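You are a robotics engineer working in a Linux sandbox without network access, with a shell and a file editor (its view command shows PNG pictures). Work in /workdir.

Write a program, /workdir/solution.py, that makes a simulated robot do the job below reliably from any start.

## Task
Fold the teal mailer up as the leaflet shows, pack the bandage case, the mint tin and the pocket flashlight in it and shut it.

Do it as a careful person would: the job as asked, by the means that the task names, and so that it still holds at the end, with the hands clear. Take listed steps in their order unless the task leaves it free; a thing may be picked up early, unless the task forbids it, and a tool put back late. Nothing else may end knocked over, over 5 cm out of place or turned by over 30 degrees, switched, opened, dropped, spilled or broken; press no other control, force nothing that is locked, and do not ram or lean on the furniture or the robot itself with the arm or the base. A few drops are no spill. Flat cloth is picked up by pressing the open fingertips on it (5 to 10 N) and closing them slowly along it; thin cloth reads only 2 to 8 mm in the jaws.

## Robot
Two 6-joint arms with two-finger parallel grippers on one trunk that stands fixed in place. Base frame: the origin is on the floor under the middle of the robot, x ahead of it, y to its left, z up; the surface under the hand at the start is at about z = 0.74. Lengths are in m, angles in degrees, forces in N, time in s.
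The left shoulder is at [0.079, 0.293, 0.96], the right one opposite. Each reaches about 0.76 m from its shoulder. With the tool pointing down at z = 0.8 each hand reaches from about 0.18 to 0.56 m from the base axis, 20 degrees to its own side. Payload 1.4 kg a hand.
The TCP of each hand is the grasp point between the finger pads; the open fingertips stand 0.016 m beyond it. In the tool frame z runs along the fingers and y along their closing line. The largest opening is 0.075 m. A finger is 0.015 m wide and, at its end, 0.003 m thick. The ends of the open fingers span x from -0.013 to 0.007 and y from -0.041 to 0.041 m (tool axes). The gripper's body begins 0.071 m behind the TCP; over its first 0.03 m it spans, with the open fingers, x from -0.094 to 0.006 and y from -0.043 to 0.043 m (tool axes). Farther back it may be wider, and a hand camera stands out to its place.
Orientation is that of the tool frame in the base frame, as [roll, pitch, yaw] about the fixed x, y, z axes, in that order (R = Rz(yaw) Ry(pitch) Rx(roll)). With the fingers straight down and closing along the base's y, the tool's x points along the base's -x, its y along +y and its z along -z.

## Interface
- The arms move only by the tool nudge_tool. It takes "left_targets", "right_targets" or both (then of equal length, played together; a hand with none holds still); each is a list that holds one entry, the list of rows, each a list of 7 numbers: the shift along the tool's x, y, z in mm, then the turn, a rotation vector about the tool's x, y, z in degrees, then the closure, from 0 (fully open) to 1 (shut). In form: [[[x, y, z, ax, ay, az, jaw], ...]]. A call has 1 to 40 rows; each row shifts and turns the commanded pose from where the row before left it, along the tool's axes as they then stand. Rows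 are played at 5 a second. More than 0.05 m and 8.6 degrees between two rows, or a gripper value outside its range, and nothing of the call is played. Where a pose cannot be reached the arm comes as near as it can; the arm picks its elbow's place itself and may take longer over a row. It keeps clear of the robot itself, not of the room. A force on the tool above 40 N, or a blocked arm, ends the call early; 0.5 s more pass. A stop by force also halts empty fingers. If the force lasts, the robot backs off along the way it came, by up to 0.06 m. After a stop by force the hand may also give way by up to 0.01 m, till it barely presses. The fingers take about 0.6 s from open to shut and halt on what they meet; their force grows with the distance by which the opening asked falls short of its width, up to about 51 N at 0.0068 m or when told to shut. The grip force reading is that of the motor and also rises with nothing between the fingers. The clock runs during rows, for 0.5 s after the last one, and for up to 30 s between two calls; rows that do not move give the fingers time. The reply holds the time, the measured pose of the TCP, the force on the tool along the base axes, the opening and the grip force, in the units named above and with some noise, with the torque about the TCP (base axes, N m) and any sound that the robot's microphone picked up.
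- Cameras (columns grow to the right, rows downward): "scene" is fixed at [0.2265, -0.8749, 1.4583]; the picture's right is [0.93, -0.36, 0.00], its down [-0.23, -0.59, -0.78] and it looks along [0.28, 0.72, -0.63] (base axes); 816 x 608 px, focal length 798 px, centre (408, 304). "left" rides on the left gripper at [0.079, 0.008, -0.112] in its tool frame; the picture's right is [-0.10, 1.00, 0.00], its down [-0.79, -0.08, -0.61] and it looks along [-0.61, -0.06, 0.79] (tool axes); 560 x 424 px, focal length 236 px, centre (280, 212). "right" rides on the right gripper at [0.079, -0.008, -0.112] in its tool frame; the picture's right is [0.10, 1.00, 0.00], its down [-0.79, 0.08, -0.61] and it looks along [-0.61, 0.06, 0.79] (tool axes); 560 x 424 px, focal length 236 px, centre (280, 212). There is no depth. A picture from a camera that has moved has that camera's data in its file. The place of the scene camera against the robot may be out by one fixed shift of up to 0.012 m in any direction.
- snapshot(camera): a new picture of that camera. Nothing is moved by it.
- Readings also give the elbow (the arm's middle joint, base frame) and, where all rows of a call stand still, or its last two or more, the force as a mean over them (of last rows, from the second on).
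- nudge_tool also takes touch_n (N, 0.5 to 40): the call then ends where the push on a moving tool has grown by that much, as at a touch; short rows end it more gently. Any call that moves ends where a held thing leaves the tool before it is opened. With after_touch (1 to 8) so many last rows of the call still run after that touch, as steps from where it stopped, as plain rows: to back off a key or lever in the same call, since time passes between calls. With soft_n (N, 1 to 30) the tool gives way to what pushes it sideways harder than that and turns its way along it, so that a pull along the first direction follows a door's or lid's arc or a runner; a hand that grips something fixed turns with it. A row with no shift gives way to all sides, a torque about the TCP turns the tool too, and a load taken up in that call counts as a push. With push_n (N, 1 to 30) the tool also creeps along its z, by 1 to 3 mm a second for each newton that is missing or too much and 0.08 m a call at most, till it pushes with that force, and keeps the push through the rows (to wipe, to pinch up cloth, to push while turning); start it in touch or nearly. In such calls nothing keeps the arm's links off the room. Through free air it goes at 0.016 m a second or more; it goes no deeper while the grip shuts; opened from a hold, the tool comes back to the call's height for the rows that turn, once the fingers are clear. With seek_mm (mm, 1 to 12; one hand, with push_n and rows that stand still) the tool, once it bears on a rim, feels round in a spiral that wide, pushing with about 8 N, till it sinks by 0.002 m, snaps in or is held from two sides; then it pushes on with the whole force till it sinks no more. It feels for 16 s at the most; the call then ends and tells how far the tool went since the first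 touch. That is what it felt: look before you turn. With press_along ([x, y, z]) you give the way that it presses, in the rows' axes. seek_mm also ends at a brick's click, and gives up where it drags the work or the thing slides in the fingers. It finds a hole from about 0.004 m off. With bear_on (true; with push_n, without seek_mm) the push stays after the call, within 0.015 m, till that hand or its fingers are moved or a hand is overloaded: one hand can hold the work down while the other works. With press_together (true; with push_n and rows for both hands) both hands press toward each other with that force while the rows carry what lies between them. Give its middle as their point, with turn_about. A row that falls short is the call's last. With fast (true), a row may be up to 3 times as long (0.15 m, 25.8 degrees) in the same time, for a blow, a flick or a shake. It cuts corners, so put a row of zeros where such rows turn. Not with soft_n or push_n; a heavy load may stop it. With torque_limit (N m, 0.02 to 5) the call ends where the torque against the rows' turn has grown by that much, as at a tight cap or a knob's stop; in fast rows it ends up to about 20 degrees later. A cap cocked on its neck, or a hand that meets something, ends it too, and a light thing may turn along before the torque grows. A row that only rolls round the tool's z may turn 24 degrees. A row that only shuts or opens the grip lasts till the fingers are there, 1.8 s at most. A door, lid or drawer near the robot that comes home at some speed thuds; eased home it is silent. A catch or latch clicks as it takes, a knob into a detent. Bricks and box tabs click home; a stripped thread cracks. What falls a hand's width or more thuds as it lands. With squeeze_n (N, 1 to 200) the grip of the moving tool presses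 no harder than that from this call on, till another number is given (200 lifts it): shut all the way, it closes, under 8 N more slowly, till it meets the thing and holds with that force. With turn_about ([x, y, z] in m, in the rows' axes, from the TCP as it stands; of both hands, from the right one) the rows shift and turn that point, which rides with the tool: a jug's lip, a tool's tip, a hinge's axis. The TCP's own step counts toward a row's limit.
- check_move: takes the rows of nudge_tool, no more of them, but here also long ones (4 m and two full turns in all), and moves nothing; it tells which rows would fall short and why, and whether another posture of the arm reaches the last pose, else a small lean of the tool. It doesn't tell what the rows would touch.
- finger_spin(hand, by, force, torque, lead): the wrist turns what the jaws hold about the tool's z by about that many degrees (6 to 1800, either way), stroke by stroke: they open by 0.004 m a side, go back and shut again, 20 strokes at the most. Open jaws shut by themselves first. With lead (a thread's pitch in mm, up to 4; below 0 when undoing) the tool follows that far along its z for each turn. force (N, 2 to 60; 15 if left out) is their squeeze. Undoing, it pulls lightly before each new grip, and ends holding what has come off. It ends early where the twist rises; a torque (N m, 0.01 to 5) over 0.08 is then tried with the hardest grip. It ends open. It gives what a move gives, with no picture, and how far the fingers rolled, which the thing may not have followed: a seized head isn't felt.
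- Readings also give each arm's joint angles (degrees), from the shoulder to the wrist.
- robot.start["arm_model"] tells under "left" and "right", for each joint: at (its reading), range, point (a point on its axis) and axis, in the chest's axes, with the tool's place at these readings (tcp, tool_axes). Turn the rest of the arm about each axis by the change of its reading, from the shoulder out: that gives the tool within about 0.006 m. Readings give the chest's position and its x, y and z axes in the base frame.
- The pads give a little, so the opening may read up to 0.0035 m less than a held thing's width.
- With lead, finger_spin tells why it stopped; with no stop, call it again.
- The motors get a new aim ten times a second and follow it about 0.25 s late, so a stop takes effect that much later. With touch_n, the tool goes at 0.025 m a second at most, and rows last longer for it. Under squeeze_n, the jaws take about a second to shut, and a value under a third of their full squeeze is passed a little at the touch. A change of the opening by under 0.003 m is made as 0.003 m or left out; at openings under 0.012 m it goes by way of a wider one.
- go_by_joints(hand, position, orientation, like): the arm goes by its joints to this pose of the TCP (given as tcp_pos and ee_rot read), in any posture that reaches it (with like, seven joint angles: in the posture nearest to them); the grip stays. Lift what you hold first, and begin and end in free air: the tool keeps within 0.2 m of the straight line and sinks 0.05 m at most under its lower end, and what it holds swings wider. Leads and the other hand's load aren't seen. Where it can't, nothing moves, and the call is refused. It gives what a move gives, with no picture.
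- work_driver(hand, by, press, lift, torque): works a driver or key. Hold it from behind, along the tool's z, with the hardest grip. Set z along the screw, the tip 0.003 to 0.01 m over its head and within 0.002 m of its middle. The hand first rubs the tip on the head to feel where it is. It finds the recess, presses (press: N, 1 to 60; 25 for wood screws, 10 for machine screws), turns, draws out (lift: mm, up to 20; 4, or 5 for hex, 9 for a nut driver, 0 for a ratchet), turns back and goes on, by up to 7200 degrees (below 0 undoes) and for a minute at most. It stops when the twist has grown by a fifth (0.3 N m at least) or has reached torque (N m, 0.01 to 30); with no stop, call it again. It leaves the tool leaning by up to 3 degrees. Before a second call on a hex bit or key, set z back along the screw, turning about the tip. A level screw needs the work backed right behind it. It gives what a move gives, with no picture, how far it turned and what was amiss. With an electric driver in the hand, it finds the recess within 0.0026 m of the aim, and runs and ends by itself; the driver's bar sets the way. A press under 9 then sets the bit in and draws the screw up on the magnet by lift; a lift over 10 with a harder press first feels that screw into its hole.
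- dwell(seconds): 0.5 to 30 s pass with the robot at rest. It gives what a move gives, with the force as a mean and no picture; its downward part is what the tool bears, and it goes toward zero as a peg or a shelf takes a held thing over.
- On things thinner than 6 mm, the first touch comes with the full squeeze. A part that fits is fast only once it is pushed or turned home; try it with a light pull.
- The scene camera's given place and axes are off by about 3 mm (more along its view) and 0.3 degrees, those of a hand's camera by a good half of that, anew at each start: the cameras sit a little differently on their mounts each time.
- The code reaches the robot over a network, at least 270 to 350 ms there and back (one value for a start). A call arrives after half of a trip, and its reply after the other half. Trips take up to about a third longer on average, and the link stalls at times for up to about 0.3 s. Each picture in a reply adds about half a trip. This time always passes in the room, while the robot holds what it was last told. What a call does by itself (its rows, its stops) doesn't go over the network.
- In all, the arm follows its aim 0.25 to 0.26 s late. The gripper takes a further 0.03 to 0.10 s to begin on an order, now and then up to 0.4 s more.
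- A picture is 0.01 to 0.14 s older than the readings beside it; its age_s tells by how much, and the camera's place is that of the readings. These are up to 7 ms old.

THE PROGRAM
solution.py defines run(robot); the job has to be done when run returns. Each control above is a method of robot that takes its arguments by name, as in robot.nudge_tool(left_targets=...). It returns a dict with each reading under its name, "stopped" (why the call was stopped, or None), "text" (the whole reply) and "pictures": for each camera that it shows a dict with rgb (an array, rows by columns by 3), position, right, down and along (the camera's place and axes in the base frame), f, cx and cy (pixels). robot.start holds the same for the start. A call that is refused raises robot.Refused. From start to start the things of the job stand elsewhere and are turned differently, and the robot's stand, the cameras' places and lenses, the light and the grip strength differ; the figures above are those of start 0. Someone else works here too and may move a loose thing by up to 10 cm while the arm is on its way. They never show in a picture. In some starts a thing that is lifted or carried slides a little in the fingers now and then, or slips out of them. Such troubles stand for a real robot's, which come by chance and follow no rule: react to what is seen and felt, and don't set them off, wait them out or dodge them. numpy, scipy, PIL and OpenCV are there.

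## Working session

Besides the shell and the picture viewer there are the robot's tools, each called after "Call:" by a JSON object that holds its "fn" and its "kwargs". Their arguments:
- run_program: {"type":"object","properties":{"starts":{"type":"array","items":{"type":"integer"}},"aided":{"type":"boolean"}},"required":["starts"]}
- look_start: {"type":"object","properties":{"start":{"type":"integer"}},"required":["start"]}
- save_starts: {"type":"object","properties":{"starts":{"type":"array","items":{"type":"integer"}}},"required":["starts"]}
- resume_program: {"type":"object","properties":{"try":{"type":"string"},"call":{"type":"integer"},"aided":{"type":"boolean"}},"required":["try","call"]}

Start 0 reads:
time_s: 0.0
left_tcp_pos: [0.3543, 0.1698, 0.9518]
left_ee_rot: [-180.0, -0.5, 179.8]
left_contact_force: [0.5, 0.2, 0.4]
left_wrist_torque: [-0.01, 0.0, 0.0]
left_opening: 0.075
left_gripper_force: 0.0
left_joint angles: [21.0, 20.5, 0.0, 86.8, 73.1, 89.8, 20.8]
left_elbow: [0.165, 0.2599, 1.2071]
right_tcp_pos: [0.3173, -0.0999, 0.9773]
right_ee_rot: [179.6, -0.3, -179.7]
right_contact_force: [0.8, 0.5, -0.6]
right_wrist_torque: [-0.01, 0.01, 0.01]
right_opening: 0.075
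right_gripper_force: 0.2
right_joint angles: [33.4, 20.0, 0.0, 81.7, 78.4, 89.5, 33.1]
right_elbow: [0.152, -0.239, 1.2078]
chest position: [-0.0001, -0.0, 0.96]
chest axes: [[1.0, -0.0004, 0.0], [0.0004, 1.0, 0.0], [0.0, 0.0, 1.0]]
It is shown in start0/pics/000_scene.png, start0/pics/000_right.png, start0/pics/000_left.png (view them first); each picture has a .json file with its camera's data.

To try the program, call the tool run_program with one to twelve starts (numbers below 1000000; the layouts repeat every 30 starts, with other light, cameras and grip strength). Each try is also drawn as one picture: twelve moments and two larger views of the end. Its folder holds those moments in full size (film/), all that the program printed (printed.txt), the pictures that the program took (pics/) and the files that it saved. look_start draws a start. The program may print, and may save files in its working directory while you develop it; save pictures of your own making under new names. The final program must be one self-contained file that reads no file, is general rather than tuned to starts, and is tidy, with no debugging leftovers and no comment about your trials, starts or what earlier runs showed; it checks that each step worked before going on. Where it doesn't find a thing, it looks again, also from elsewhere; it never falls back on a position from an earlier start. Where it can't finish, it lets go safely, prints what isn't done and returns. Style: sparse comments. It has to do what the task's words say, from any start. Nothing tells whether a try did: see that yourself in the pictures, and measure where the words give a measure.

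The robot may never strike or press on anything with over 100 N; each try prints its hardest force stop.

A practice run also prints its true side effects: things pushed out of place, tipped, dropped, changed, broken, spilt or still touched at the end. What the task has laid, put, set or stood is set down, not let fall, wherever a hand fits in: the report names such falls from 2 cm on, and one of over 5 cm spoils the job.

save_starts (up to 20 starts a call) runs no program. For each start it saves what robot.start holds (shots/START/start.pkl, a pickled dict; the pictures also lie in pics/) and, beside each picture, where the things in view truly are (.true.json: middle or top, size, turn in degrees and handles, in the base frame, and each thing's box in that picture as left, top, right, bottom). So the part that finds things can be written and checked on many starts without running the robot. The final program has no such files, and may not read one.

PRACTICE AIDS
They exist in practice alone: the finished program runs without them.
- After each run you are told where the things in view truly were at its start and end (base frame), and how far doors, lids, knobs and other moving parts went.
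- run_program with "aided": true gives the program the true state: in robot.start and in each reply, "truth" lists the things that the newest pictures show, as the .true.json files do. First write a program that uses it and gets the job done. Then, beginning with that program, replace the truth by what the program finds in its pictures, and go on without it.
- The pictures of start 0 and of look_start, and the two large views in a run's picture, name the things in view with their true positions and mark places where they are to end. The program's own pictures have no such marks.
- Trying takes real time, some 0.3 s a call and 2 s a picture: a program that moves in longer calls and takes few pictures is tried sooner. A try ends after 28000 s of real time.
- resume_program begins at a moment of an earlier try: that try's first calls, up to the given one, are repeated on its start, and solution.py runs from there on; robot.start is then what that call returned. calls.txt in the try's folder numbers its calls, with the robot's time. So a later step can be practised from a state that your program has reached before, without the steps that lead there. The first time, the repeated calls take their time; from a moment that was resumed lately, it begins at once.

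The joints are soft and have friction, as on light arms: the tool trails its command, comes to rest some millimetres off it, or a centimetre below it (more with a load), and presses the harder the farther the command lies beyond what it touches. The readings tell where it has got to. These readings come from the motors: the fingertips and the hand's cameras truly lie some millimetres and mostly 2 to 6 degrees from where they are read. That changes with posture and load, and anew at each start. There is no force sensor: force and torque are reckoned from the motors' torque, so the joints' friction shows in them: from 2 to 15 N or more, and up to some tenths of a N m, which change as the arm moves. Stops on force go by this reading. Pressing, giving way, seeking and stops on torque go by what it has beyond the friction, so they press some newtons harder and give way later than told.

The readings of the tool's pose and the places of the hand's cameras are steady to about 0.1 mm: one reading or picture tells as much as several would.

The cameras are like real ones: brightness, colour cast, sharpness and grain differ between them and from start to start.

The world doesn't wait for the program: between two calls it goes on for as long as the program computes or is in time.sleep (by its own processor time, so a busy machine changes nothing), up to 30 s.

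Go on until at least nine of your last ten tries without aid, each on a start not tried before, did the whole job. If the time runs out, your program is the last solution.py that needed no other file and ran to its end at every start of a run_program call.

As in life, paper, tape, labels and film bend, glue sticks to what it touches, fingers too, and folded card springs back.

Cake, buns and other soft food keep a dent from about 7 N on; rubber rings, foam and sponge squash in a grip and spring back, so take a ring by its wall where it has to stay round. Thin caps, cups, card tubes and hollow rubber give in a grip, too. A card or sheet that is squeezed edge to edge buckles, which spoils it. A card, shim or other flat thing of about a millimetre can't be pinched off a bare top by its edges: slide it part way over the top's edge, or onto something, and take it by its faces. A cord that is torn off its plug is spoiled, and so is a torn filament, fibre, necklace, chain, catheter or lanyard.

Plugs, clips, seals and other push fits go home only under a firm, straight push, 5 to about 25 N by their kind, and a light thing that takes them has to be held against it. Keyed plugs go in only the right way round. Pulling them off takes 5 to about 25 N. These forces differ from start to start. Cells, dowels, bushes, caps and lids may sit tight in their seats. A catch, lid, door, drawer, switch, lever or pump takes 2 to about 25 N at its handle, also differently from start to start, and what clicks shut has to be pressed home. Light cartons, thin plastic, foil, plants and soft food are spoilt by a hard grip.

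```bash
cd /workdir; ls -laR . | head -50; cat start0/pics/*.json; nproc; free -g; python3 -V
```

```text
.:
total 16
drwxr-xr-x  4 agent agent 4096 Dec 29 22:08 .
drwxr-xr-x 22 root  root  4096 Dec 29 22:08 ..
drwxr-xr-x  2 agent agent 4096 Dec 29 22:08 pics
drwxr-xr-x  3 agent agent 4096 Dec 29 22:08 start0

./pics:
total 8
drwxr-xr-x 2 agent agent 4096 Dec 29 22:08 .
drwxr-xr-x 4 agent agent 4096 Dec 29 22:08 ..

./start0:
total 12
drwxr-xr-x 3 agent agent 4096 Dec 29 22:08 .
drwxr-xr-x 4 agent agent 4096 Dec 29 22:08 ..
drwxr-xr-x 2 agent agent 4096 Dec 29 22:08 pics

./start0/pics:
total 1276
drwxr-xr-x 2 agent agent   4096 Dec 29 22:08 .
drwxr-xr-x 3 agent agent   4096 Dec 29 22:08 ..
-rw-r--r-- 1 agent agent    197 Jan  1  1970 000_left.json
-rw-r--r-- 1 agent agent 331352 Jan  1  1970 000_left.png
-rw-r--r-- 1 agent agent    198 Jan  1  1970 000_right.json
-rw-r--r-- 1 agent agent 319217 Jan  1  1970 000_right.png
-rw-r--r-- 1 agent agent    199 Jan  1  1970 000_scene.json
-rw-r--r-- 1 agent agent 630917 Jan  1  1970 000_scene.png
{"position": [0.2761, 0.1781, 1.0654], "right": [0.1003, 0.995, -0.0007], "down": [0.7922, -0.0794, 0.605], "along": [0.602, -0.0612, -0.7962], "f": 235.5, "cx": 280.0, "cy": 212.0, "age_s": 0.045}{"position": [0.2387, -0.1089, 1.0895], "right": [-0.1038, 0.9946, 0.007], "down": [0.7904, 0.0782, 0.6076], "along": [0.6037, 0.0685, -0.7943], "f": 235.5, "cx": 280.0, "cy": 212.0, "age_s": 0.024}{"position": [0.2265, -0.8749, 1.4583], "right": [0.9344, -0.3563, 0.0], "down": [-0.2251, -0.5903, -0.7752], "along": [0.2762, 0.7243, -0.6317], "f": 798.0, "cx": 408.0, "cy": 304.0, "age_s": 0.023}2
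               total        used        free      shared  buff/cache   available
Mem:               3           0           3           0           0           3
Swap:              0           0           0
Python 3.13.15
```

View /workdir/start0/pics/000_scene.png

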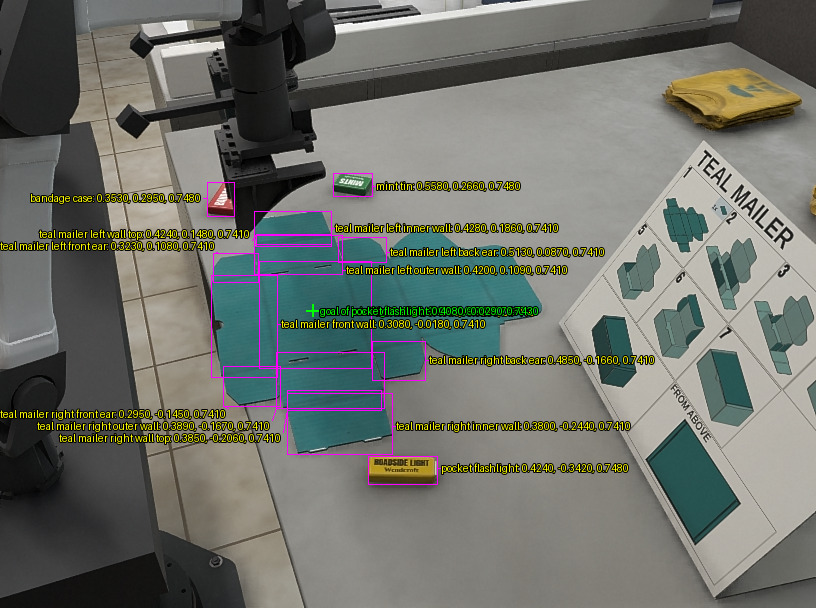

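View /workdir/start0/pics/000_right.png

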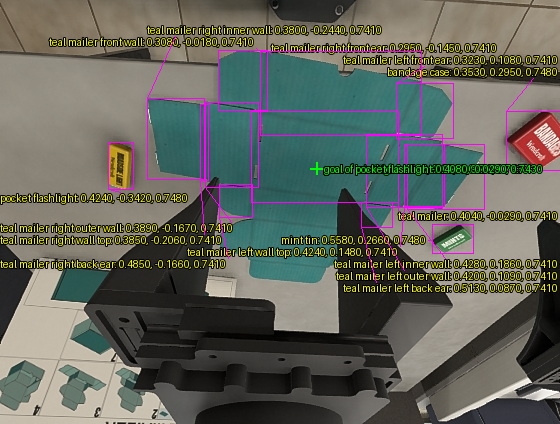

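View /workdir/start0/pics/000_left.png

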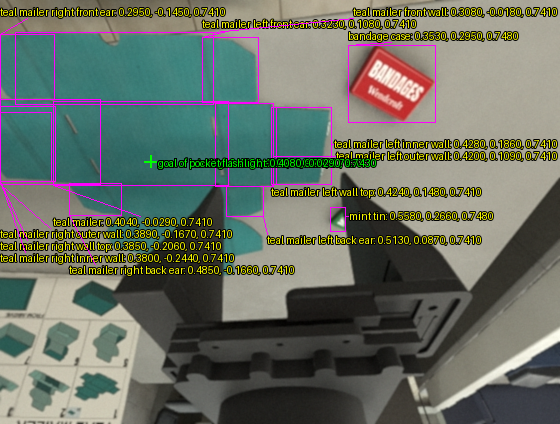

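Call:
{"fn": "save_starts", "kwargs": {"starts": [0,1,2,3,4,5,6,7,8,9,10,11,12,13,14]}}

```text
shots/0: start.pkl, pics/000_scene.true.json, pics/000_right.true.json, pics/000_left.true.json
shots/1: start.pkl, pics/000_scene.true.json, pics/000_right.true.json, pics/000_left.true.json
shots/2: start.pkl, pics/000_scene.true.json, pics/000_right.true.json, pics/000_left.true.json
shots/3: start.pkl, pics/000_scene.true.json, pics/000_right.true.json, pics/000_left.true.json
shots/4: start.pkl, pics/000_scene.true.json, pics/000_right.true.json, pics/000_left.true.json
shots/5: start.pkl, pics/000_scene.true.json, pics/000_right.true.json, pics/000_left.true.json
shots/6: start.pkl, pics/000_scene.true.json, pics/000_right.true.json, pics/000_left.true.json
shots/7: start.pkl, pics/000_scene.true.json, pics/000_right.true.json, pics/000_left.true.json
shots/8: start.pkl, pics/000_scene.true.json, pics/000_right.true.json, pics/000_left.true.json
shots/9: start.pkl, pics/000_scene.true.json, pics/000_right.true.json, pics/000_left.true.json
shots/10: start.pkl, pics/000_scene.true.json, pics/000_right.true.json, pics/000_left.true.json
shots/11: start.pkl, pics/000_scene.true.json, pics/000_right.true.json, pics/000_left.true.json
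shots/12: start.pkl, pics/000_scene.true.json, pics/000_right.true.json, pics/000_left.true.json
shots/13: start.pkl, pics/000_scene.true.json, pics/000_right.true.json, pics/000_left.true.json
shots/14: start.pkl, pics/000_scene.true.json, pics/000_right.true.json, pics/000_left.true.json
```

Call:
{"fn": "look_start", "kwargs": {"start": 1}}

```text
time_s: 0.0
left_tcp_pos: [0.2455, 0.344, 0.952]
left_ee_rot: [179.5, -0.8, 179.3]
left_contact_force: [-0.6, -0.1, -0.5]
left_wrist_torque: [0.02, -0.01, -0.05]
left_opening: 0.075
left_gripper_force: 0.2
left_joint angles: [-10.3, -7.4, 0.0, 118.0, 70.1, 90.6, -11.0]
left_elbow: [0.046, 0.2969, 1.222]
right_tcp_pos: [0.2695, 0.0452, 0.9526]
right_ee_rot: [-179.8, 0.4, -179.6]
right_contact_force: [-0.4, -1.1, 0.8]
right_wrist_torque: [-0.01, 0.03, 0.04]
right_opening: 0.075
right_gripper_force: 0.0
right_joint angles: [53.9, 36.5, 0.0, 62.5, 80.9, 90.5, 53.5]
right_elbow: [0.1641, -0.1568, 1.1719]
chest position: [0.0002, -0.0001, 0.96]
chest axes: [[1.0, -0.0004, 0.0], [0.0004, 1.0, 0.0], [0.0, 0.0, 1.0]]
pictures: runs/002_start1/pics/000_scene.png, runs/002_start1/pics/000_right.png, runs/002_start1/pics/000_left.png
```

```bash
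cd /workdir; ls -R shots/0; cat shots/0/pics/000_scene.true.json; echo; python3 -c "
import pickle,pprint
d=pickle.load(open('shots/0/start.pkl','rb'))
for k,v in d.items():
    if k=='pictures':
        for c,p in v.items(): print(c,{a:(b.shape if a=='rgb' else b) for a,b in p.items()})
    else: print(k); pprint.pprint(v,width=180)
"
```

```text
shots/0:
pics
start.pkl

shots/0/pics:
000_left.json
000_left.png
000_left.true.json
000_right.json
000_right.png
000_right.true.json
000_scene.json
000_scene.png
000_scene.true.json
{"time_s": 0.0, "things": [{"name": "teal mailer", "centre": [0.404, -0.029, 0.741], "size": [0.206, 0.123, 0.003], "yaw": -96.0, "tilt": 0, "foot_top_z": [0.74, 0.743], "box": [259, 261, 371, 368]}, {"name": "bandage case", "centre": [0.353, 0.295, 0.748], "size": [0.085, 0.052, 0.016], "yaw": 60.0, "tilt": 0, "foot_top_z": [0.74, 0.756], "box": [207, 182, 234, 216]}, {"name": "teal mailer inside", "top": [0.408, -0.029, 0.743], "size": [0.162, 0.096], "yaw": -96.0}, {"name": "mint tin", "centre": [0.558, 0.266, 0.748], "size": [0.06, 0.042, 0.016], "yaw": 144.0, "tilt": 0, "foot_top_z": [0.74, 0.756], "box": [333, 173, 372, 196]}, {"name": "pocket flashlight", "centre": [0.424, -0.342, 0.748], "size": [0.076, 0.028, 0.016], "yaw": -22.0, "tilt": 0, "foot_top_z": [0.74, 0.756], "box": [368, 456, 437, 484]}, {"name": "teal mailer left front ear", "centre": [0.323, 0.108, 0.741], "handles": [[0.33, 0.13, 0.741]], "moves": "turns", "axis": [0.99, -0.11, 0.0], "pivot": [0.318, 0.081, 0.741], "now": -0.0, "shut_open": [90.0, 0.0], "box": [213, 253, 258, 282]}, {"name": "teal mailer left wall top", "centre": [0.424, 0.148, 0.741], "moves": "turns", "axis": [0.99, -0.11, 0.0], "pivot": [0.424, 0.144, 0.741], "now": 0.0, "shut_open": [90.0, 0.0], "box":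 [256, 234, 331, 246]}, {"name": "teal mailer left inner wall", "centre": [0.428, 0.186, 0.741], "handles": [[0.431, 0.213, 0.741]], "moves": "turns", "axis": [0.99, -0.11, 0.0], "pivot": [0.424, 0.151, 0.741], "now": 0.0, "shut_open": [90.0, 0.0], "box": [254, 211, 331, 244]}, {"name": "teal mailer left outer wall", "centre": [0.42, 0.109, 0.741], "moves": "turns", "axis": [0.99, -0.11, 0.0], "pivot": [0.416, 0.074, 0.741], "now": 0.0, "shut_open": [90.0, 0.0], "box": [254, 235, 342, 274]}, {"name": "teal mailer right front ear", "centre": [0.295, -0.145, 0.741], "handles": [[0.297, -0.167, 0.741]], "moves": "turns", "axis": [-0.99, 0.11, 0.0], "pivot": [0.296, -0.118, 0.741], "now": -0.0, "shut_open": [90.0, 0.0], "box": [223, 366, 280, 406]}, {"name": "teal mailer front wall", "centre": [0.308, -0.018, 0.741], "moves": "turns", "axis": [0.11, 0.99, 0.0], "pivot": [0.343, -0.022, 0.741], "now": 0.0, "shut_open": [90.0, 0.0], "box": [211, 275, 277, 377]}, {"name": "teal mailer right outer wall", "centre": [0.389, -0.167, 0.741], "moves": "turns", "axis": [-0.99, 0.11, 0.0], "pivot": [0.393, -0.132, 0.741], "now": 0.0, "shut_open": [90.0, 0.0], "box": [276, 352, 384, 408]}, {"name": "teal mailer right wall top", "centre": [0.385, -0.206, 0.741], "moves": "turns", "axis": [-0.99, 0.11, 0.0], "pivot": [0.385, -0.202, 0.741], "now": 0.0, "shut_open": [90.0, 0.0], "box": [287, 390, 381, 410]}, {"name": "teal mailer left back ear", "centre": [0.513, 0.087, 0.741], "handles": [[0.512, 0.109, 0.741]], "moves": "turns", "axis": [0.99, -0.11, 0.0], "pivot": [0.512, 0.059, 0.741], "now": 0.0, "shut_open": [90.0, 0.0], "box": [338, 237, 386, 262]}, {"name": "teal mailer right inner wall", "centre": [0.38, -0.244, 0.741], "handles": [[0.377, -0.271, 0.741]], "moves": "turns", "axis":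 [-0.99, 0.11, 0.0], "pivot": [0.384, -0.209, 0.741], "now": 0.0, "shut_open": [90.0, 0.0], "box": [287, 393, 392, 454]}, {"name": "teal mailer right back ear", "centre": [0.485, -0.166, 0.741], "handles": [[0.479, -0.188, 0.741]], "moves": "turns", "axis": [-0.99, 0.11, 0.0], "pivot": [0.49, -0.139, 0.741], "now": 0.0, "shut_open": [90.0, 0.0], "box": [372, 341, 425, 380]}]}
stopped
None
text
('time_s: 0.0\n'
 'left_tcp_pos: [0.3543, 0.1698, 0.9518]\n'
 'left_ee_rot: [-180.0, -0.5, 179.8]\n'
 'left_contact_force: [0.5, 0.2, 0.4]\n'
 'left_wrist_torque: [-0.01, 0.0, 0.0]\n'
 'left_opening: 0.075\n'
 'left_gripper_force: 0.0\n'
 'left_joint angles: [21.0, 20.5, 0.0, 86.8, 73.1, 89.8, 20.8]\n'
 'left_elbow: [0.165, 0.2599, 1.2071]\n'
 'right_tcp_pos: [0.3173, -0.0999, 0.9773]\n'
 'right_ee_rot: [179.6, -0.3, -179.7]\n'
 'right_contact_force: [0.8, 0.5, -0.6]\n'
 'right_wrist_torque: [-0.01, 0.01, 0.01]\n'
 'right_opening: 0.075\n'
 'right_gripper_force: 0.2\n'
 'right_joint angles: [33.4, 20.0, 0.0, 81.7, 78.4, 89.5, 33.1]\n'
 'right_elbow: [0.152, -0.239, 1.2078]\n'
 'chest position: [-0.0001, -0.0, 0.96]\n'
 'chest axes: [[1.0, -0.0004, 0.0], [0.0004, 1.0, 0.0], [0.0, 0.0, 1.0]]')
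time_s
0.0
left_tcp_pos
[0.3543, 0.1698, 0.9518]
left_ee_rot
[-180.0, -0.5, 179.8]
left_contact_force
[0.5, 0.2, 0.4]
left_wrist_torque
[-0.01, 0.0, 0.0]
left_opening
0.075
left_gripper_force
0.0
left_joint angles
[21.0, 20.5, 0.0, 86.8, 73.1, 89.8, 20.8]
left_elbow
[0.165, 0.2599, 1.2071]
right_tcp_pos
[0.3173, -0.0999, 0.9773]
right_ee_rot
[179.6, -0.3, -179.7]
right_contact_force
[0.8, 0.5, -0.6]
right_wrist_torque
[-0.01, 0.01, 0.01]
right_opening
0.075
right_gripper_force
0.2
right_joint angles
[33.4, 20.0, 0.0, 81.7, 78.4, 89.5, 33.1]
right_elbow
[0.152, -0.239, 1.2078]
chest position
[-0.0001, -0.0, 0.96]
chest axes
[[1.0, -0.0004, 0.0], [0.0004, 1.0, 0.0], [0.0, 0.0, 1.0]]
scene {'position': array([ 0.2265, -0.8749,  1.4583]), 'right': array([ 0.9344, -0.3563,  0.    ]), 'down': array([-0.2251, -0.5903, -0.7752]), 'along': array([ 0.2762,  0.7243, -0.6317]), 'f': 798.0, 'cx': 408.0, 'cy': 304.0, 'age_s': 0.023, 'rgb': (608, 816, 3)}
right {'position': array([ 0.2387, -0.1089,  1.0895]), 'right': array([-0.1038,  0.9946,  0.007 ]), 'down': array([0.7904, 0.0782, 0.6076]), 'along': array([ 0.6037,  0.0685, -0.7943]), 'f': 235.5, 'cx': 280.0, 'cy': 212.0, 'age_s': 0.024, 'rgb': (424, 560, 3)}
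left {'position': array([0.2761, 0.1781, 1.0654]), 'right': array([ 1.003e-01,  9.950e-01, -7.000e-04]), 'down': array([ 0.7922, -0.0794,  0.605 ]), 'along': array([ 0.602 , -0.0612, -0.7962]), 'f': 235.5, 'cx': 280.0, 'cy': 212.0, 'age_s': 0.045, 'rgb': (424, 560, 3)}
arm_model
{'left': {'at': [20.99, 20.49, 0.0, 86.81, 73.13, 89.84, 20.8],
          'axis': [[0.0, 0.0, -1.0], [0.3582, 0.9337, 0.0], [0.0, 0.0, 0.0], [0.3582, 0.9337, 0.0], [0.3582, 0.9337, 0.0], [0.9336, -0.3582, -0.0075], [0.0079, -0.0001, 1.0]],
          'point': [[0.06, 0.3, -0.0409],
                    [0.0787, 0.2928, 0.0],
                    [0.0787, 0.2928, 0.0],
                    [0.1649, 0.2597, 0.2473],
                    [0.4, 0.1695, 0.2317],
                    [0.4364, 0.1556, 0.1574],
                    [0.3992, 0.1698, 0.1224]],
          'range': [[-148.0, 173.0], [-88.0, 118.0], [0.0, 0.0], [2.0, 175.0], [-88.0, 88.0], [2.0, 178.0], [-118.0, 118.0]],
          'slides': [False, False, False, False, False, False, False],
          'tcp': [0.3542, 0.1699, -0.0082],
          'tool_axes': [[-1.0, 0.0032, 0.0079], [0.0032, 1.0, 0.0001], [-0.0079, 0.0001, -1.0]]},
 'right': {'at': [33.44, 19.97, 0.0, 81.7, 78.39, 89.51, 33.1],
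           'axis': [[0.0, 0.0, 1.0], [-0.5511, 0.8345, 0.0], [0.0, 0.0, 0.0], [-0.5511, 0.8345, 0.0], [-0.5511, 0.8345, 0.0], [-0.8345, -0.5511, 0.0011], [-0.0057, 0.0066, -1.0]],
           'point': [[0.06, -0.3, -0.0409],
                     [0.0767, -0.289, 0.0],
                     [0.0767, -0.289, 0.0],
                     [0.1519, -0.2393, 0.2481],
                     [0.3623, -0.1004, 0.2573],
                     [0.3952, -0.0787, 0.1833],
                     [0.362, -0.1002, 0.148]],
           'range': [[-148.0, 173.0], [-88.0, 118.0], [0.0, 0.0], [2.0, 175.0], [-88.0, 88.0], [2.0, 178.0], [-118.0, 118.0]],
           'slides': [False, False, False, False, False, False, False],
           'tcp': [0.3173, -0.0996, 0.0173],
           'tool_axes': [[-1.0, -0.0059, 0.0056], [-0.0058, 1.0, 0.0066], [-0.0057, 0.0066, -1.0]]}}
```

Call:
{"fn": "save_starts", "kwargs": {"starts": [15,16,17,18,19,20,21,22,23,24,25,26,27,28,29]}}

```text
shots/15: start.pkl, pics/000_scene.true.json, pics/000_right.true.json, pics/000_left.true.json
shots/16: start.pkl, pics/000_scene.true.json, pics/000_right.true.json, pics/000_left.true.json
shots/17: start.pkl, pics/000_scene.true.json, pics/000_right.true.json, pics/000_left.true.json
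shots/18: start.pkl, pics/000_scene.true.json, pics/000_right.true.json, pics/000_left.true.json
shots/19: start.pkl, pics/000_scene.true.json, pics/000_right.true.json, pics/000_left.true.json
shots/20: start.pkl, pics/000_scene.true.json, pics/000_right.true.json, pics/000_left.true.json
shots/21: start.pkl, pics/000_scene.true.json, pics/000_right.true.json, pics/000_left.true.json
shots/22: start.pkl, pics/000_scene.true.json, pics/000_right.true.json, pics/000_left.true.json
shots/23: start.pkl, pics/000_scene.true.json, pics/000_right.true.json, pics/000_left.true.json
shots/24: start.pkl, pics/000_scene.true.json, pics/000_right.true.json, pics/000_left.true.json
shots/25: start.pkl, pics/000_scene.true.json, pics/000_right.true.json, pics/000_left.true.json
shots/26: start.pkl, pics/000_scene.true.json, pics/000_right.true.json, pics/000_left.true.json
shots/27: start.pkl, pics/000_scene.true.json, pics/000_right.true.json, pics/000_left.true.json
shots/28: start.pkl, pics/000_scene.true.json, pics/000_right.true.json, pics/000_left.true.json
shots/29: start.pkl, pics/000_scene.true.json, pics/000_right.true.json, pics/000_left.true.json
```

View /workdir/shots/0/pics/000_scene.png

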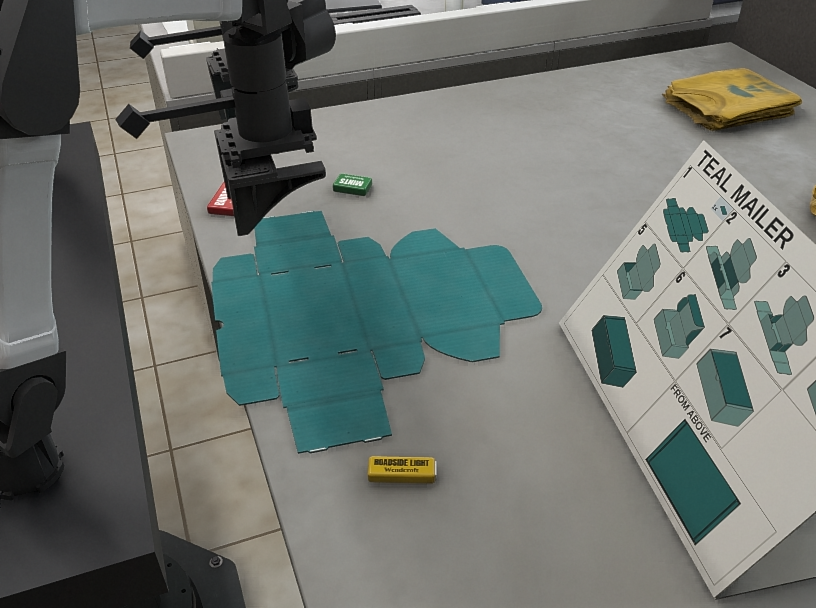

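```bash
cd /workdir; mkdir -p tmp; cat > tmp/mont.py <<'E'
from PIL import Image
import sys
for k in range(0,30,6):
    W=Image.new('RGB',(816*3*2//3,608*2*2//3))
    for i in range(6):
        im=Image.open(f'shots/{k+i}/pics/000_scene.png').resize((816*2//3,608*2//3),Image.LANCZOS)
        W.paste(im,((i%3)*544,(i//3)*405))
    W.save(f'tmp/m{k}.png')
E
python3 tmp/mont.py; python3 -c "
import json,pickle
for s in range(30):
    T={}
    for c in ['scene','left','right']:
        for t in json.load(open(f'shots/{s}/pics/000_{c}.true.json'))['things']: T[t['name']]=t
    d=pickle.load(open(f'shots/{s}/start.pkl','rb'))
    print(s, T['teal mailer']['centre'],T['teal mailer']['size'],T['teal mailer']['yaw'], d['left_tcp_pos'],d['right_tcp_pos'], d['chest position'] if 'chest position' in d else '', d['pictures']['scene']['position'], d['pictures']['scene']['f'])
    for n,t in T.items():
        if 'mailer' not in n: print('     ',n,t.get('centre'),t.get('size'),t.get('yaw'))
"
```

```text
0 [0.404, -0.029, 0.741] [0.206, 0.123, 0.003] -96.0 [0.3543, 0.1698, 0.9518] [0.3173, -0.0999, 0.9773] [-0.0001, -0.0, 0.96] [ 0.2265 -0.8749  1.4583] 798.0
      bandage case [0.353, 0.295, 0.748] [0.085, 0.052, 0.016] 60.0
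      mint tin [0.558, 0.266, 0.748] [0.06, 0.042, 0.016] 144.0
      pocket flashlight [0.424, -0.342, 0.748] [0.076, 0.028, 0.016] -22.0
1 [0.314, 0.168, 0.741] [0.206, 0.123, 0.003] -92.0 [0.2455, 0.344, 0.952] [0.2695, 0.0452, 0.9526] [0.0002, -0.0001, 0.96] [0.0769 1.1835 1.7005] 835.2
      bandage case [0.294, 0.521, 0.748] [0.085, 0.052, 0.016] -12.0
      mint tin [0.484, 0.387, 0.748] [0.06, 0.042, 0.016] -33.0
      pocket flashlight [0.208, -0.18, 0.748] [0.076, 0.028, 0.016] 30.0
2 [0.509, 0.031, 0.741] [0.206, 0.123, 0.003] 46.0 [0.3404, 0.1991, 0.9529] [0.3188, -0.0958, 0.9528] [-0.0001, 0.0, 0.96] [ 0.0257 -1.1031  1.6056] 835.2
      bandage case [0.391, 0.438, 0.748] [0.085, 0.052, 0.016] 139.0
      mint tin [0.57, 0.286, 0.748] [0.06, 0.042, 0.016] -32.0
      pocket flashlight [0.401, -0.323, 0.748] [0.076, 0.028, 0.016] -91.0
3 [0.431, -0.043, 0.741] [0.206, 0.123, 0.003] -103.0 [0.2595, 0.4652, 1.0129] [0.3533, -0.1759, 0.9517] [-0.0, 0.0002, 0.9602] [ 0.2503 -0.8844  1.5175] 721.4
      bandage case [0.736, 0.201, 0.748] [0.085, 0.052, 0.016] 137.0
      mint tin [0.416, 0.267, 0.748] [0.06, 0.042, 0.016] 153.0
      pocket flashlight [0.615, -0.283, 0.748] [0.076, 0.028, 0.016] -153.0
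4 [0.481, 0.141, 0.741] [0.206, 0.123, 0.003] -36.0 [0.3351, 0.2632, 0.9513] [0.2723, -0.0313, 0.9527] [-0.0, 0.0001, 0.9602] [ 0.041  -1.4737  1.9179] 835.2
      bandage case [0.294, 0.435, 0.748] [0.085, 0.052, 0.016] 87.0
      mint tin [0.379, 0.452, 0.748] [0.06, 0.042, 0.016] 98.0
      pocket flashlight [0.297, -0.439, 0.748] [0.076, 0.028, 0.016] 20.0
5 [0.352, 0.007, 0.741] [0.206, 0.123, 0.003] -99.0 [0.3776, 0.2283, 0.9531] [0.2565, -0.0885, 0.9923] [-0.0, 0.0, 0.96] [ 0.1599 -0.8588  1.4847] 809.0
      bandage case [0.259, 0.272, 0.748] [0.085, 0.052, 0.016] 116.0
      mint tin [0.608, 0.246, 0.748] [0.06, 0.042, 0.016] -155.0
      pocket flashlight [0.355, -0.313, 0.748] [0.076, 0.028, 0.016] 157.0
6 [0.418, -0.1, 0.741] [0.206, 0.123, 0.003] -102.0 [0.3221, 0.0936, 0.952] [0.2948, -0.1554, 0.9867] [-0.0001, -0.0, 0.96] [0.4405 0.5191 1.6439] 602.5
      bandage case [0.536, 0.272, 0.748] [0.085, 0.052, 0.016] 95.0
      mint tin [0.644, 0.124, 0.748] [0.06, 0.042, 0.016] 175.0
      pocket flashlight [0.492, -0.415, 0.748] [0.076, 0.028, 0.016] 37.0
7 [0.424, -0.033, 0.741] [0.206, 0.123, 0.003] -69.0 [0.3279, 0.2236, 0.9513] [0.3213, -0.0916, 0.9517] [-0.0001, -0.0, 0.96] [ 0.1623 -0.8997  1.4698] 720.1
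      bandage case [0.312, 0.435, 0.748] [0.085, 0.052, 0.016] 86.0
      mint tin [0.419, 0.291, 0.748] [0.06, 0.042, 0.016] 43.0
      pocket flashlight [0.359, -0.303, 0.748] [0.076, 0.028, 0.016] 53.0
8 [0.32, 0.07, 0.741] [0.206, 0.123, 0.003] -96.0 [0.3279, 0.2181, 0.9925] [0.2734, -0.0222, 0.9514] [-0.0001, 0.0001, 0.9601] [-0.1301  1.1058  2.1715] 835.2
      bandage case [0.322, 0.436, 0.748] [0.085, 0.052, 0.016] 51.0
      mint tin [0.483, 0.277, 0.748] [0.06, 0.042, 0.016] 130.0
      pocket flashlight [0.311, -0.382, 0.748] [0.076, 0.028, 0.016] 20.0
9 [0.353, 0.018, 0.741] [0.206, 0.123, 0.003] -116.0 [0.3097, 0.5456, 0.9532] [0.3155, -0.1149, 0.9519] [-0.0001, -0.0, 0.96] [-0.0179 -1.1893  1.6765] 835.2
      bandage case [0.576, 0.198, 0.748] [0.085, 0.052, 0.016] -120.0
      mint tin [0.409, 0.326, 0.748] [0.06, 0.042, 0.016] -120.0
      pocket flashlight [0.458, -0.388, 0.748] [0.076, 0.028, 0.016] 163.0
      mail time stamp [0.4, 0.84, 0.83] [0.12, 0.19, 0.14] 180.0
10 [0.427, 0.116, 0.741] [0.206, 0.123, 0.003] -111.0 [0.3258, 0.2258, 1.003] [0.2713, -0.039, 0.9513] [-0.0001, 0.0001, 0.96] [0.2094 1.8434 2.2929] 835.2
      bandage case [0.37, 0.473, 0.748] [0.085, 0.052, 0.016] -119.0
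      mint tin [0.718, 0.216, 0.748] [0.06, 0.042, 0.016] 22.0
      pocket flashlight [0.33, -0.221, 0.748] [0.076, 0.028, 0.016] -108.0
11 [0.38, -0.153, 0.741] [0.206, 0.123, 0.003] -81.0 [0.2738, 0.024, 0.9532] [0.3218, -0.2285, 1.0206] [0.0, 0.0, 0.9601] [ 0.0505 -0.7289  1.6058] 835.2
      bandage case [0.432, 0.12, 0.748] [0.085, 0.052, 0.016] 114.0
      mint tin [0.314, 0.229, 0.748] [0.06, 0.042, 0.016] -112.0
      pocket flashlight [0.44, -0.47, 0.748] [0.076, 0.028, 0.016] 130.0
12 [0.463, 0.092, 0.741] [0.206, 0.123, 0.003] -58.0 [0.2874, 0.1686, 0.995] [0.3203, -0.0905, 0.9521] [0.0, -0.0002, 0.9599] [-0.2498 -0.4603  1.5318] 717.4
      bandage case [0.353, 0.376, 0.748] [0.085, 0.052, 0.016] -152.0
      mint tin [0.234, 0.157, 0.748] [0.06, 0.042, 0.016] -46.0
      pocket flashlight [0.365, -0.304, 0.748] [0.076, 0.028, 0.016] 95.0
13 [0.365, -0.04, 0.741] [0.206, 0.123, 0.003] -100.0 [0.2605, 0.0858, 0.9938] [0.3595, -0.1643, 0.9513] [-0.0001, -0.0001, 0.96] [0.431  0.6027 1.5693] 594.2
      bandage case [0.551, 0.211, 0.748] [0.085, 0.052, 0.016] 127.0
      mint tin [0.372, 0.32, 0.748] [0.06, 0.042, 0.016] 88.0
      pocket flashlight [0.433, -0.426, 0.748] [0.076, 0.028, 0.016] 49.0
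14 [0.365, -0.061, 0.741] [0.206, 0.123, 0.003] -24.0 [0.3243, 0.0839, 0.9538] [0.3103, -0.1221, 0.9927] [0.0001, -0.0001, 0.9601] [-0.0374 -1.5462  2.0106] 835.2
      bandage case [0.253, 0.18, 0.748] [0.085, 0.052, 0.016] 106.0
      mint tin [0.587, 0.286, 0.748] [0.06, 0.042, 0.016] 30.0
      pocket flashlight [0.373, -0.407, 0.748] [0.076, 0.028, 0.016] 131.0
15 [0.349, -0.078, 0.741] [0.206, 0.123, 0.003] -81.0 [0.3608, 0.1624, 0.9524] [0.3398, -0.2002, 0.9777] [-0.0, -0.0001, 0.96] [-0.1384 -1.4001  1.9332] 835.2
      bandage case [0.231, 0.338, 0.748] [0.085, 0.052, 0.016] -106.0
      mint tin [0.432, 0.21, 0.748] [0.06, 0.042, 0.016] 176.0
      pocket flashlight [0.467, -0.408, 0.748] [0.076, 0.028, 0.016] -164.0
16 [0.285, 0.002, 0.741] [0.206, 0.123, 0.003] -113.0 [0.375, 0.2038, 0.9513] [0.2673, -0.0492, 0.9519] [0.0001, -0.0, 0.96] [ 0.1124 -0.8895  1.4545] 718.0
      bandage case [0.529, 0.183, 0.748] [0.085, 0.052, 0.016] -178.0
      mint tin [0.514, 0.372, 0.748] [0.06, 0.042, 0.016] 134.0
      pocket flashlight [0.351, -0.283, 0.748] [0.076, 0.028, 0.016] -65.0
17 [0.301, -0.085, 0.741] [0.206, 0.123, 0.003] -105.0 [0.2822, 0.4356, 0.9783] [0.3397, -0.1993, 0.9512] [0.0, 0.0001, 0.9599] [ 0.0786 -0.9967  1.9789] 835.2
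      bandage case [0.503, 0.219, 0.748] [0.085, 0.052, 0.016] -159.0
      mint tin [0.547, 0.08, 0.748] [0.06, 0.042, 0.016] -148.0
      pocket flashlight [0.403, -0.35, 0.748] [0.076, 0.028, 0.016] 120.0
18 [0.314, 0.005, 0.741] [0.206, 0.123, 0.003] -106.0 [0.264, 0.4648, 1.0007] [0.3817, -0.209, 0.951] [-0.0, 0.0, 0.96] [-0.2959  0.376   1.6228] 660.1
      bandage case [0.613, 0.145, 0.748] [0.085, 0.052, 0.016] -18.0
      mint tin [0.484, 0.246, 0.748] [0.06, 0.042, 0.016] -55.0
      pocket flashlight [0.341, -0.399, 0.748] [0.076, 0.028, 0.016] -174.0
19 [0.457, -0.034, 0.741] [0.206, 0.123, 0.003] 174.0 [0.3025, 0.1453, 0.9779] [0.3023, -0.1408, 0.9959] [-0.0, -0.0, 0.96] [ 0.0636 -1.2638  1.6153] 835.2
      bandage case [0.385, 0.316, 0.748] [0.085, 0.052, 0.016] -177.0
      mint tin [0.431, 0.176, 0.748] [0.06, 0.042, 0.016] -14.0
      pocket flashlight [0.385, -0.413, 0.748] [0.076, 0.028, 0.016] 63.0
20 [0.428, 0.069, 0.741] [0.206, 0.123, 0.003] -97.0 [0.2814, 0.5719, 0.9543] [0.265, -0.0653, 0.9853] [-0.0002, -0.0, 0.96] [0.2772 0.709  1.6529] 725.0
      bandage case [0.682, 0.339, 0.748] [0.085, 0.052, 0.016] 76.0
      mint tin [0.543, 0.363, 0.748] [0.06, 0.042, 0.016] -99.0
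      pocket flashlight [0.572, -0.325, 0.748] [0.076, 0.028, 0.016] 107.0
      mail time stamp [0.45, 0.94, 0.83] [0.12, 0.19, 0.14] -180.0
21 [0.351, 0.013, 0.741] [0.206, 0.123, 0.003] -108.0 [0.3119, 0.1182, 0.9521] [0.3566, -0.1604, 0.9517] [-0.0001, -0.0, 0.96] [ 0.0986 -0.9668  1.399 ] 655.1
      bandage case [0.498, 0.325, 0.748] [0.085, 0.052, 0.016] 83.0
      mint tin [0.567, 0.172, 0.748] [0.06, 0.042, 0.016] 135.0
      pocket flashlight [0.416, -0.468, 0.748] [0.076, 0.028, 0.016] 104.0
22 [0.521, 0.108, 0.741] [0.206, 0.123, 0.003] 54.0 [0.3691, 0.2989, 0.9519] [0.2727, -0.025, 0.9754] [-0.0, -0.0, 0.96] [ 0.4123 -0.777   1.5684] 677.4
      bandage case [0.412, 0.437, 0.748] [0.085, 0.052, 0.016] -167.0
      mint tin [0.603, 0.397, 0.748] [0.06, 0.042, 0.016] -55.0
      pocket flashlight [0.37, -0.31, 0.748] [0.076, 0.028, 0.016] -46.0
23 [0.41, -0.129, 0.741] [0.206, 0.123, 0.003] -80.0 [0.3266, 0.079, 0.952] [0.3118, -0.2415, 1.0154] [0.0001, 0.0001, 0.96] [0.4426 1.0185 1.5666] 835.2
      bandage case [0.315, 0.206, 0.748] [0.085, 0.052, 0.016] -125.0
      mint tin [0.563, 0.194, 0.748] [0.06, 0.042, 0.016] -127.0
      pocket flashlight [0.377, -0.427, 0.748] [0.076, 0.028, 0.016] 14.0
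24 [0.375, -0.001, 0.741] [0.206, 0.123, 0.003] -106.0 [0.2896, 0.1654, 1.0089] [0.2626, -0.0706, 1.0118] [-0.0, 0.0001, 0.9599] [ 0.1253 -0.8979  1.4222] 819.2
      bandage case [0.493, 0.357, 0.748] [0.085, 0.052, 0.016] -158.0
      mint tin [0.292, 0.233, 0.748] [0.06, 0.042, 0.016] -107.0
      pocket flashlight [0.476, -0.25, 0.748] [0.076, 0.028, 0.016] 154.0
25 [0.471, 0.13, 0.741] [0.206, 0.123, 0.003] -32.0 [0.36, 0.3934, 0.9527] [0.2718, 0.0033, 0.9529] [0.0, 0.0, 0.96] [ 0.3438 -1.1499  1.6393] 835.2
      bandage case [0.335, 0.376, 0.748] [0.085, 0.052, 0.016] -39.0
      mint tin [0.501, 0.49, 0.748] [0.06, 0.042, 0.016] 14.0
      pocket flashlight [0.341, -0.243, 0.748] [0.076, 0.028, 0.016] 129.0
26 [0.466, -0.126, 0.741] [0.206, 0.123, 0.003] -27.0 [0.3203, 0.1005, 0.9527] [0.2895, -0.1652, 0.9886] [-0.0001, -0.0001, 0.96] [-0.1517 -1.1344  1.7111] 835.2
      bandage case [0.359, 0.204, 0.748] [0.085, 0.052, 0.016] 82.0
      mint tin [0.46, 0.274, 0.748] [0.06, 0.042, 0.016] 49.0
      pocket flashlight [0.514, -0.369, 0.748] [0.076, 0.028, 0.016] -170.0
27 [0.332, 0.111, 0.741] [0.206, 0.123, 0.003] -94.0 [0.2889, 0.2689, 0.9965] [0.2707, -0.0198, 0.9524] [-0.0, 0.0002, 0.9599] [-0.2686  0.841   2.2832] 835.2
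      bandage case [0.409, 0.441, 0.748] [0.085, 0.052, 0.016] -3.0
      mint tin [0.207, 0.355, 0.748] [0.06, 0.042, 0.016] -165.0
      pocket flashlight [0.403, -0.412, 0.748] [0.076, 0.028, 0.016] 143.0
28 [0.294, 0.088, 0.741] [0.206, 0.123, 0.003] -81.0 [0.3332, 0.3594, 0.9507] [0.2713, -0.04, 0.9516] [-0.0, -0.0, 0.9599] [0.0604 0.6503 1.5623] 666.4
      bandage case [0.474, 0.358, 0.748] [0.085, 0.052, 0.016] -89.0
      mint tin [0.384, 0.322, 0.748] [0.06, 0.042, 0.016] -167.0
      pocket flashlight [0.302, -0.263, 0.748] [0.076, 0.028, 0.016] -6.0
29 [0.38, 0.06, 0.741] [0.206, 0.123, 0.003] -100.0 [0.2248, 0.5033, 0.983] [0.2621, -0.0722, 0.9783] [0.0001, -0.0001, 0.96] [ 0.2429 -0.8316  1.4309] 709.7
      bandage case [0.413, 0.421, 0.748] [0.085, 0.052, 0.016] -52.0
      mint tin [0.604, 0.262, 0.748] [0.06, 0.042, 0.016] 12.0
      pocket flashlight [0.477, -0.294, 0.748] [0.076, 0.028, 0.016] -158.0
```

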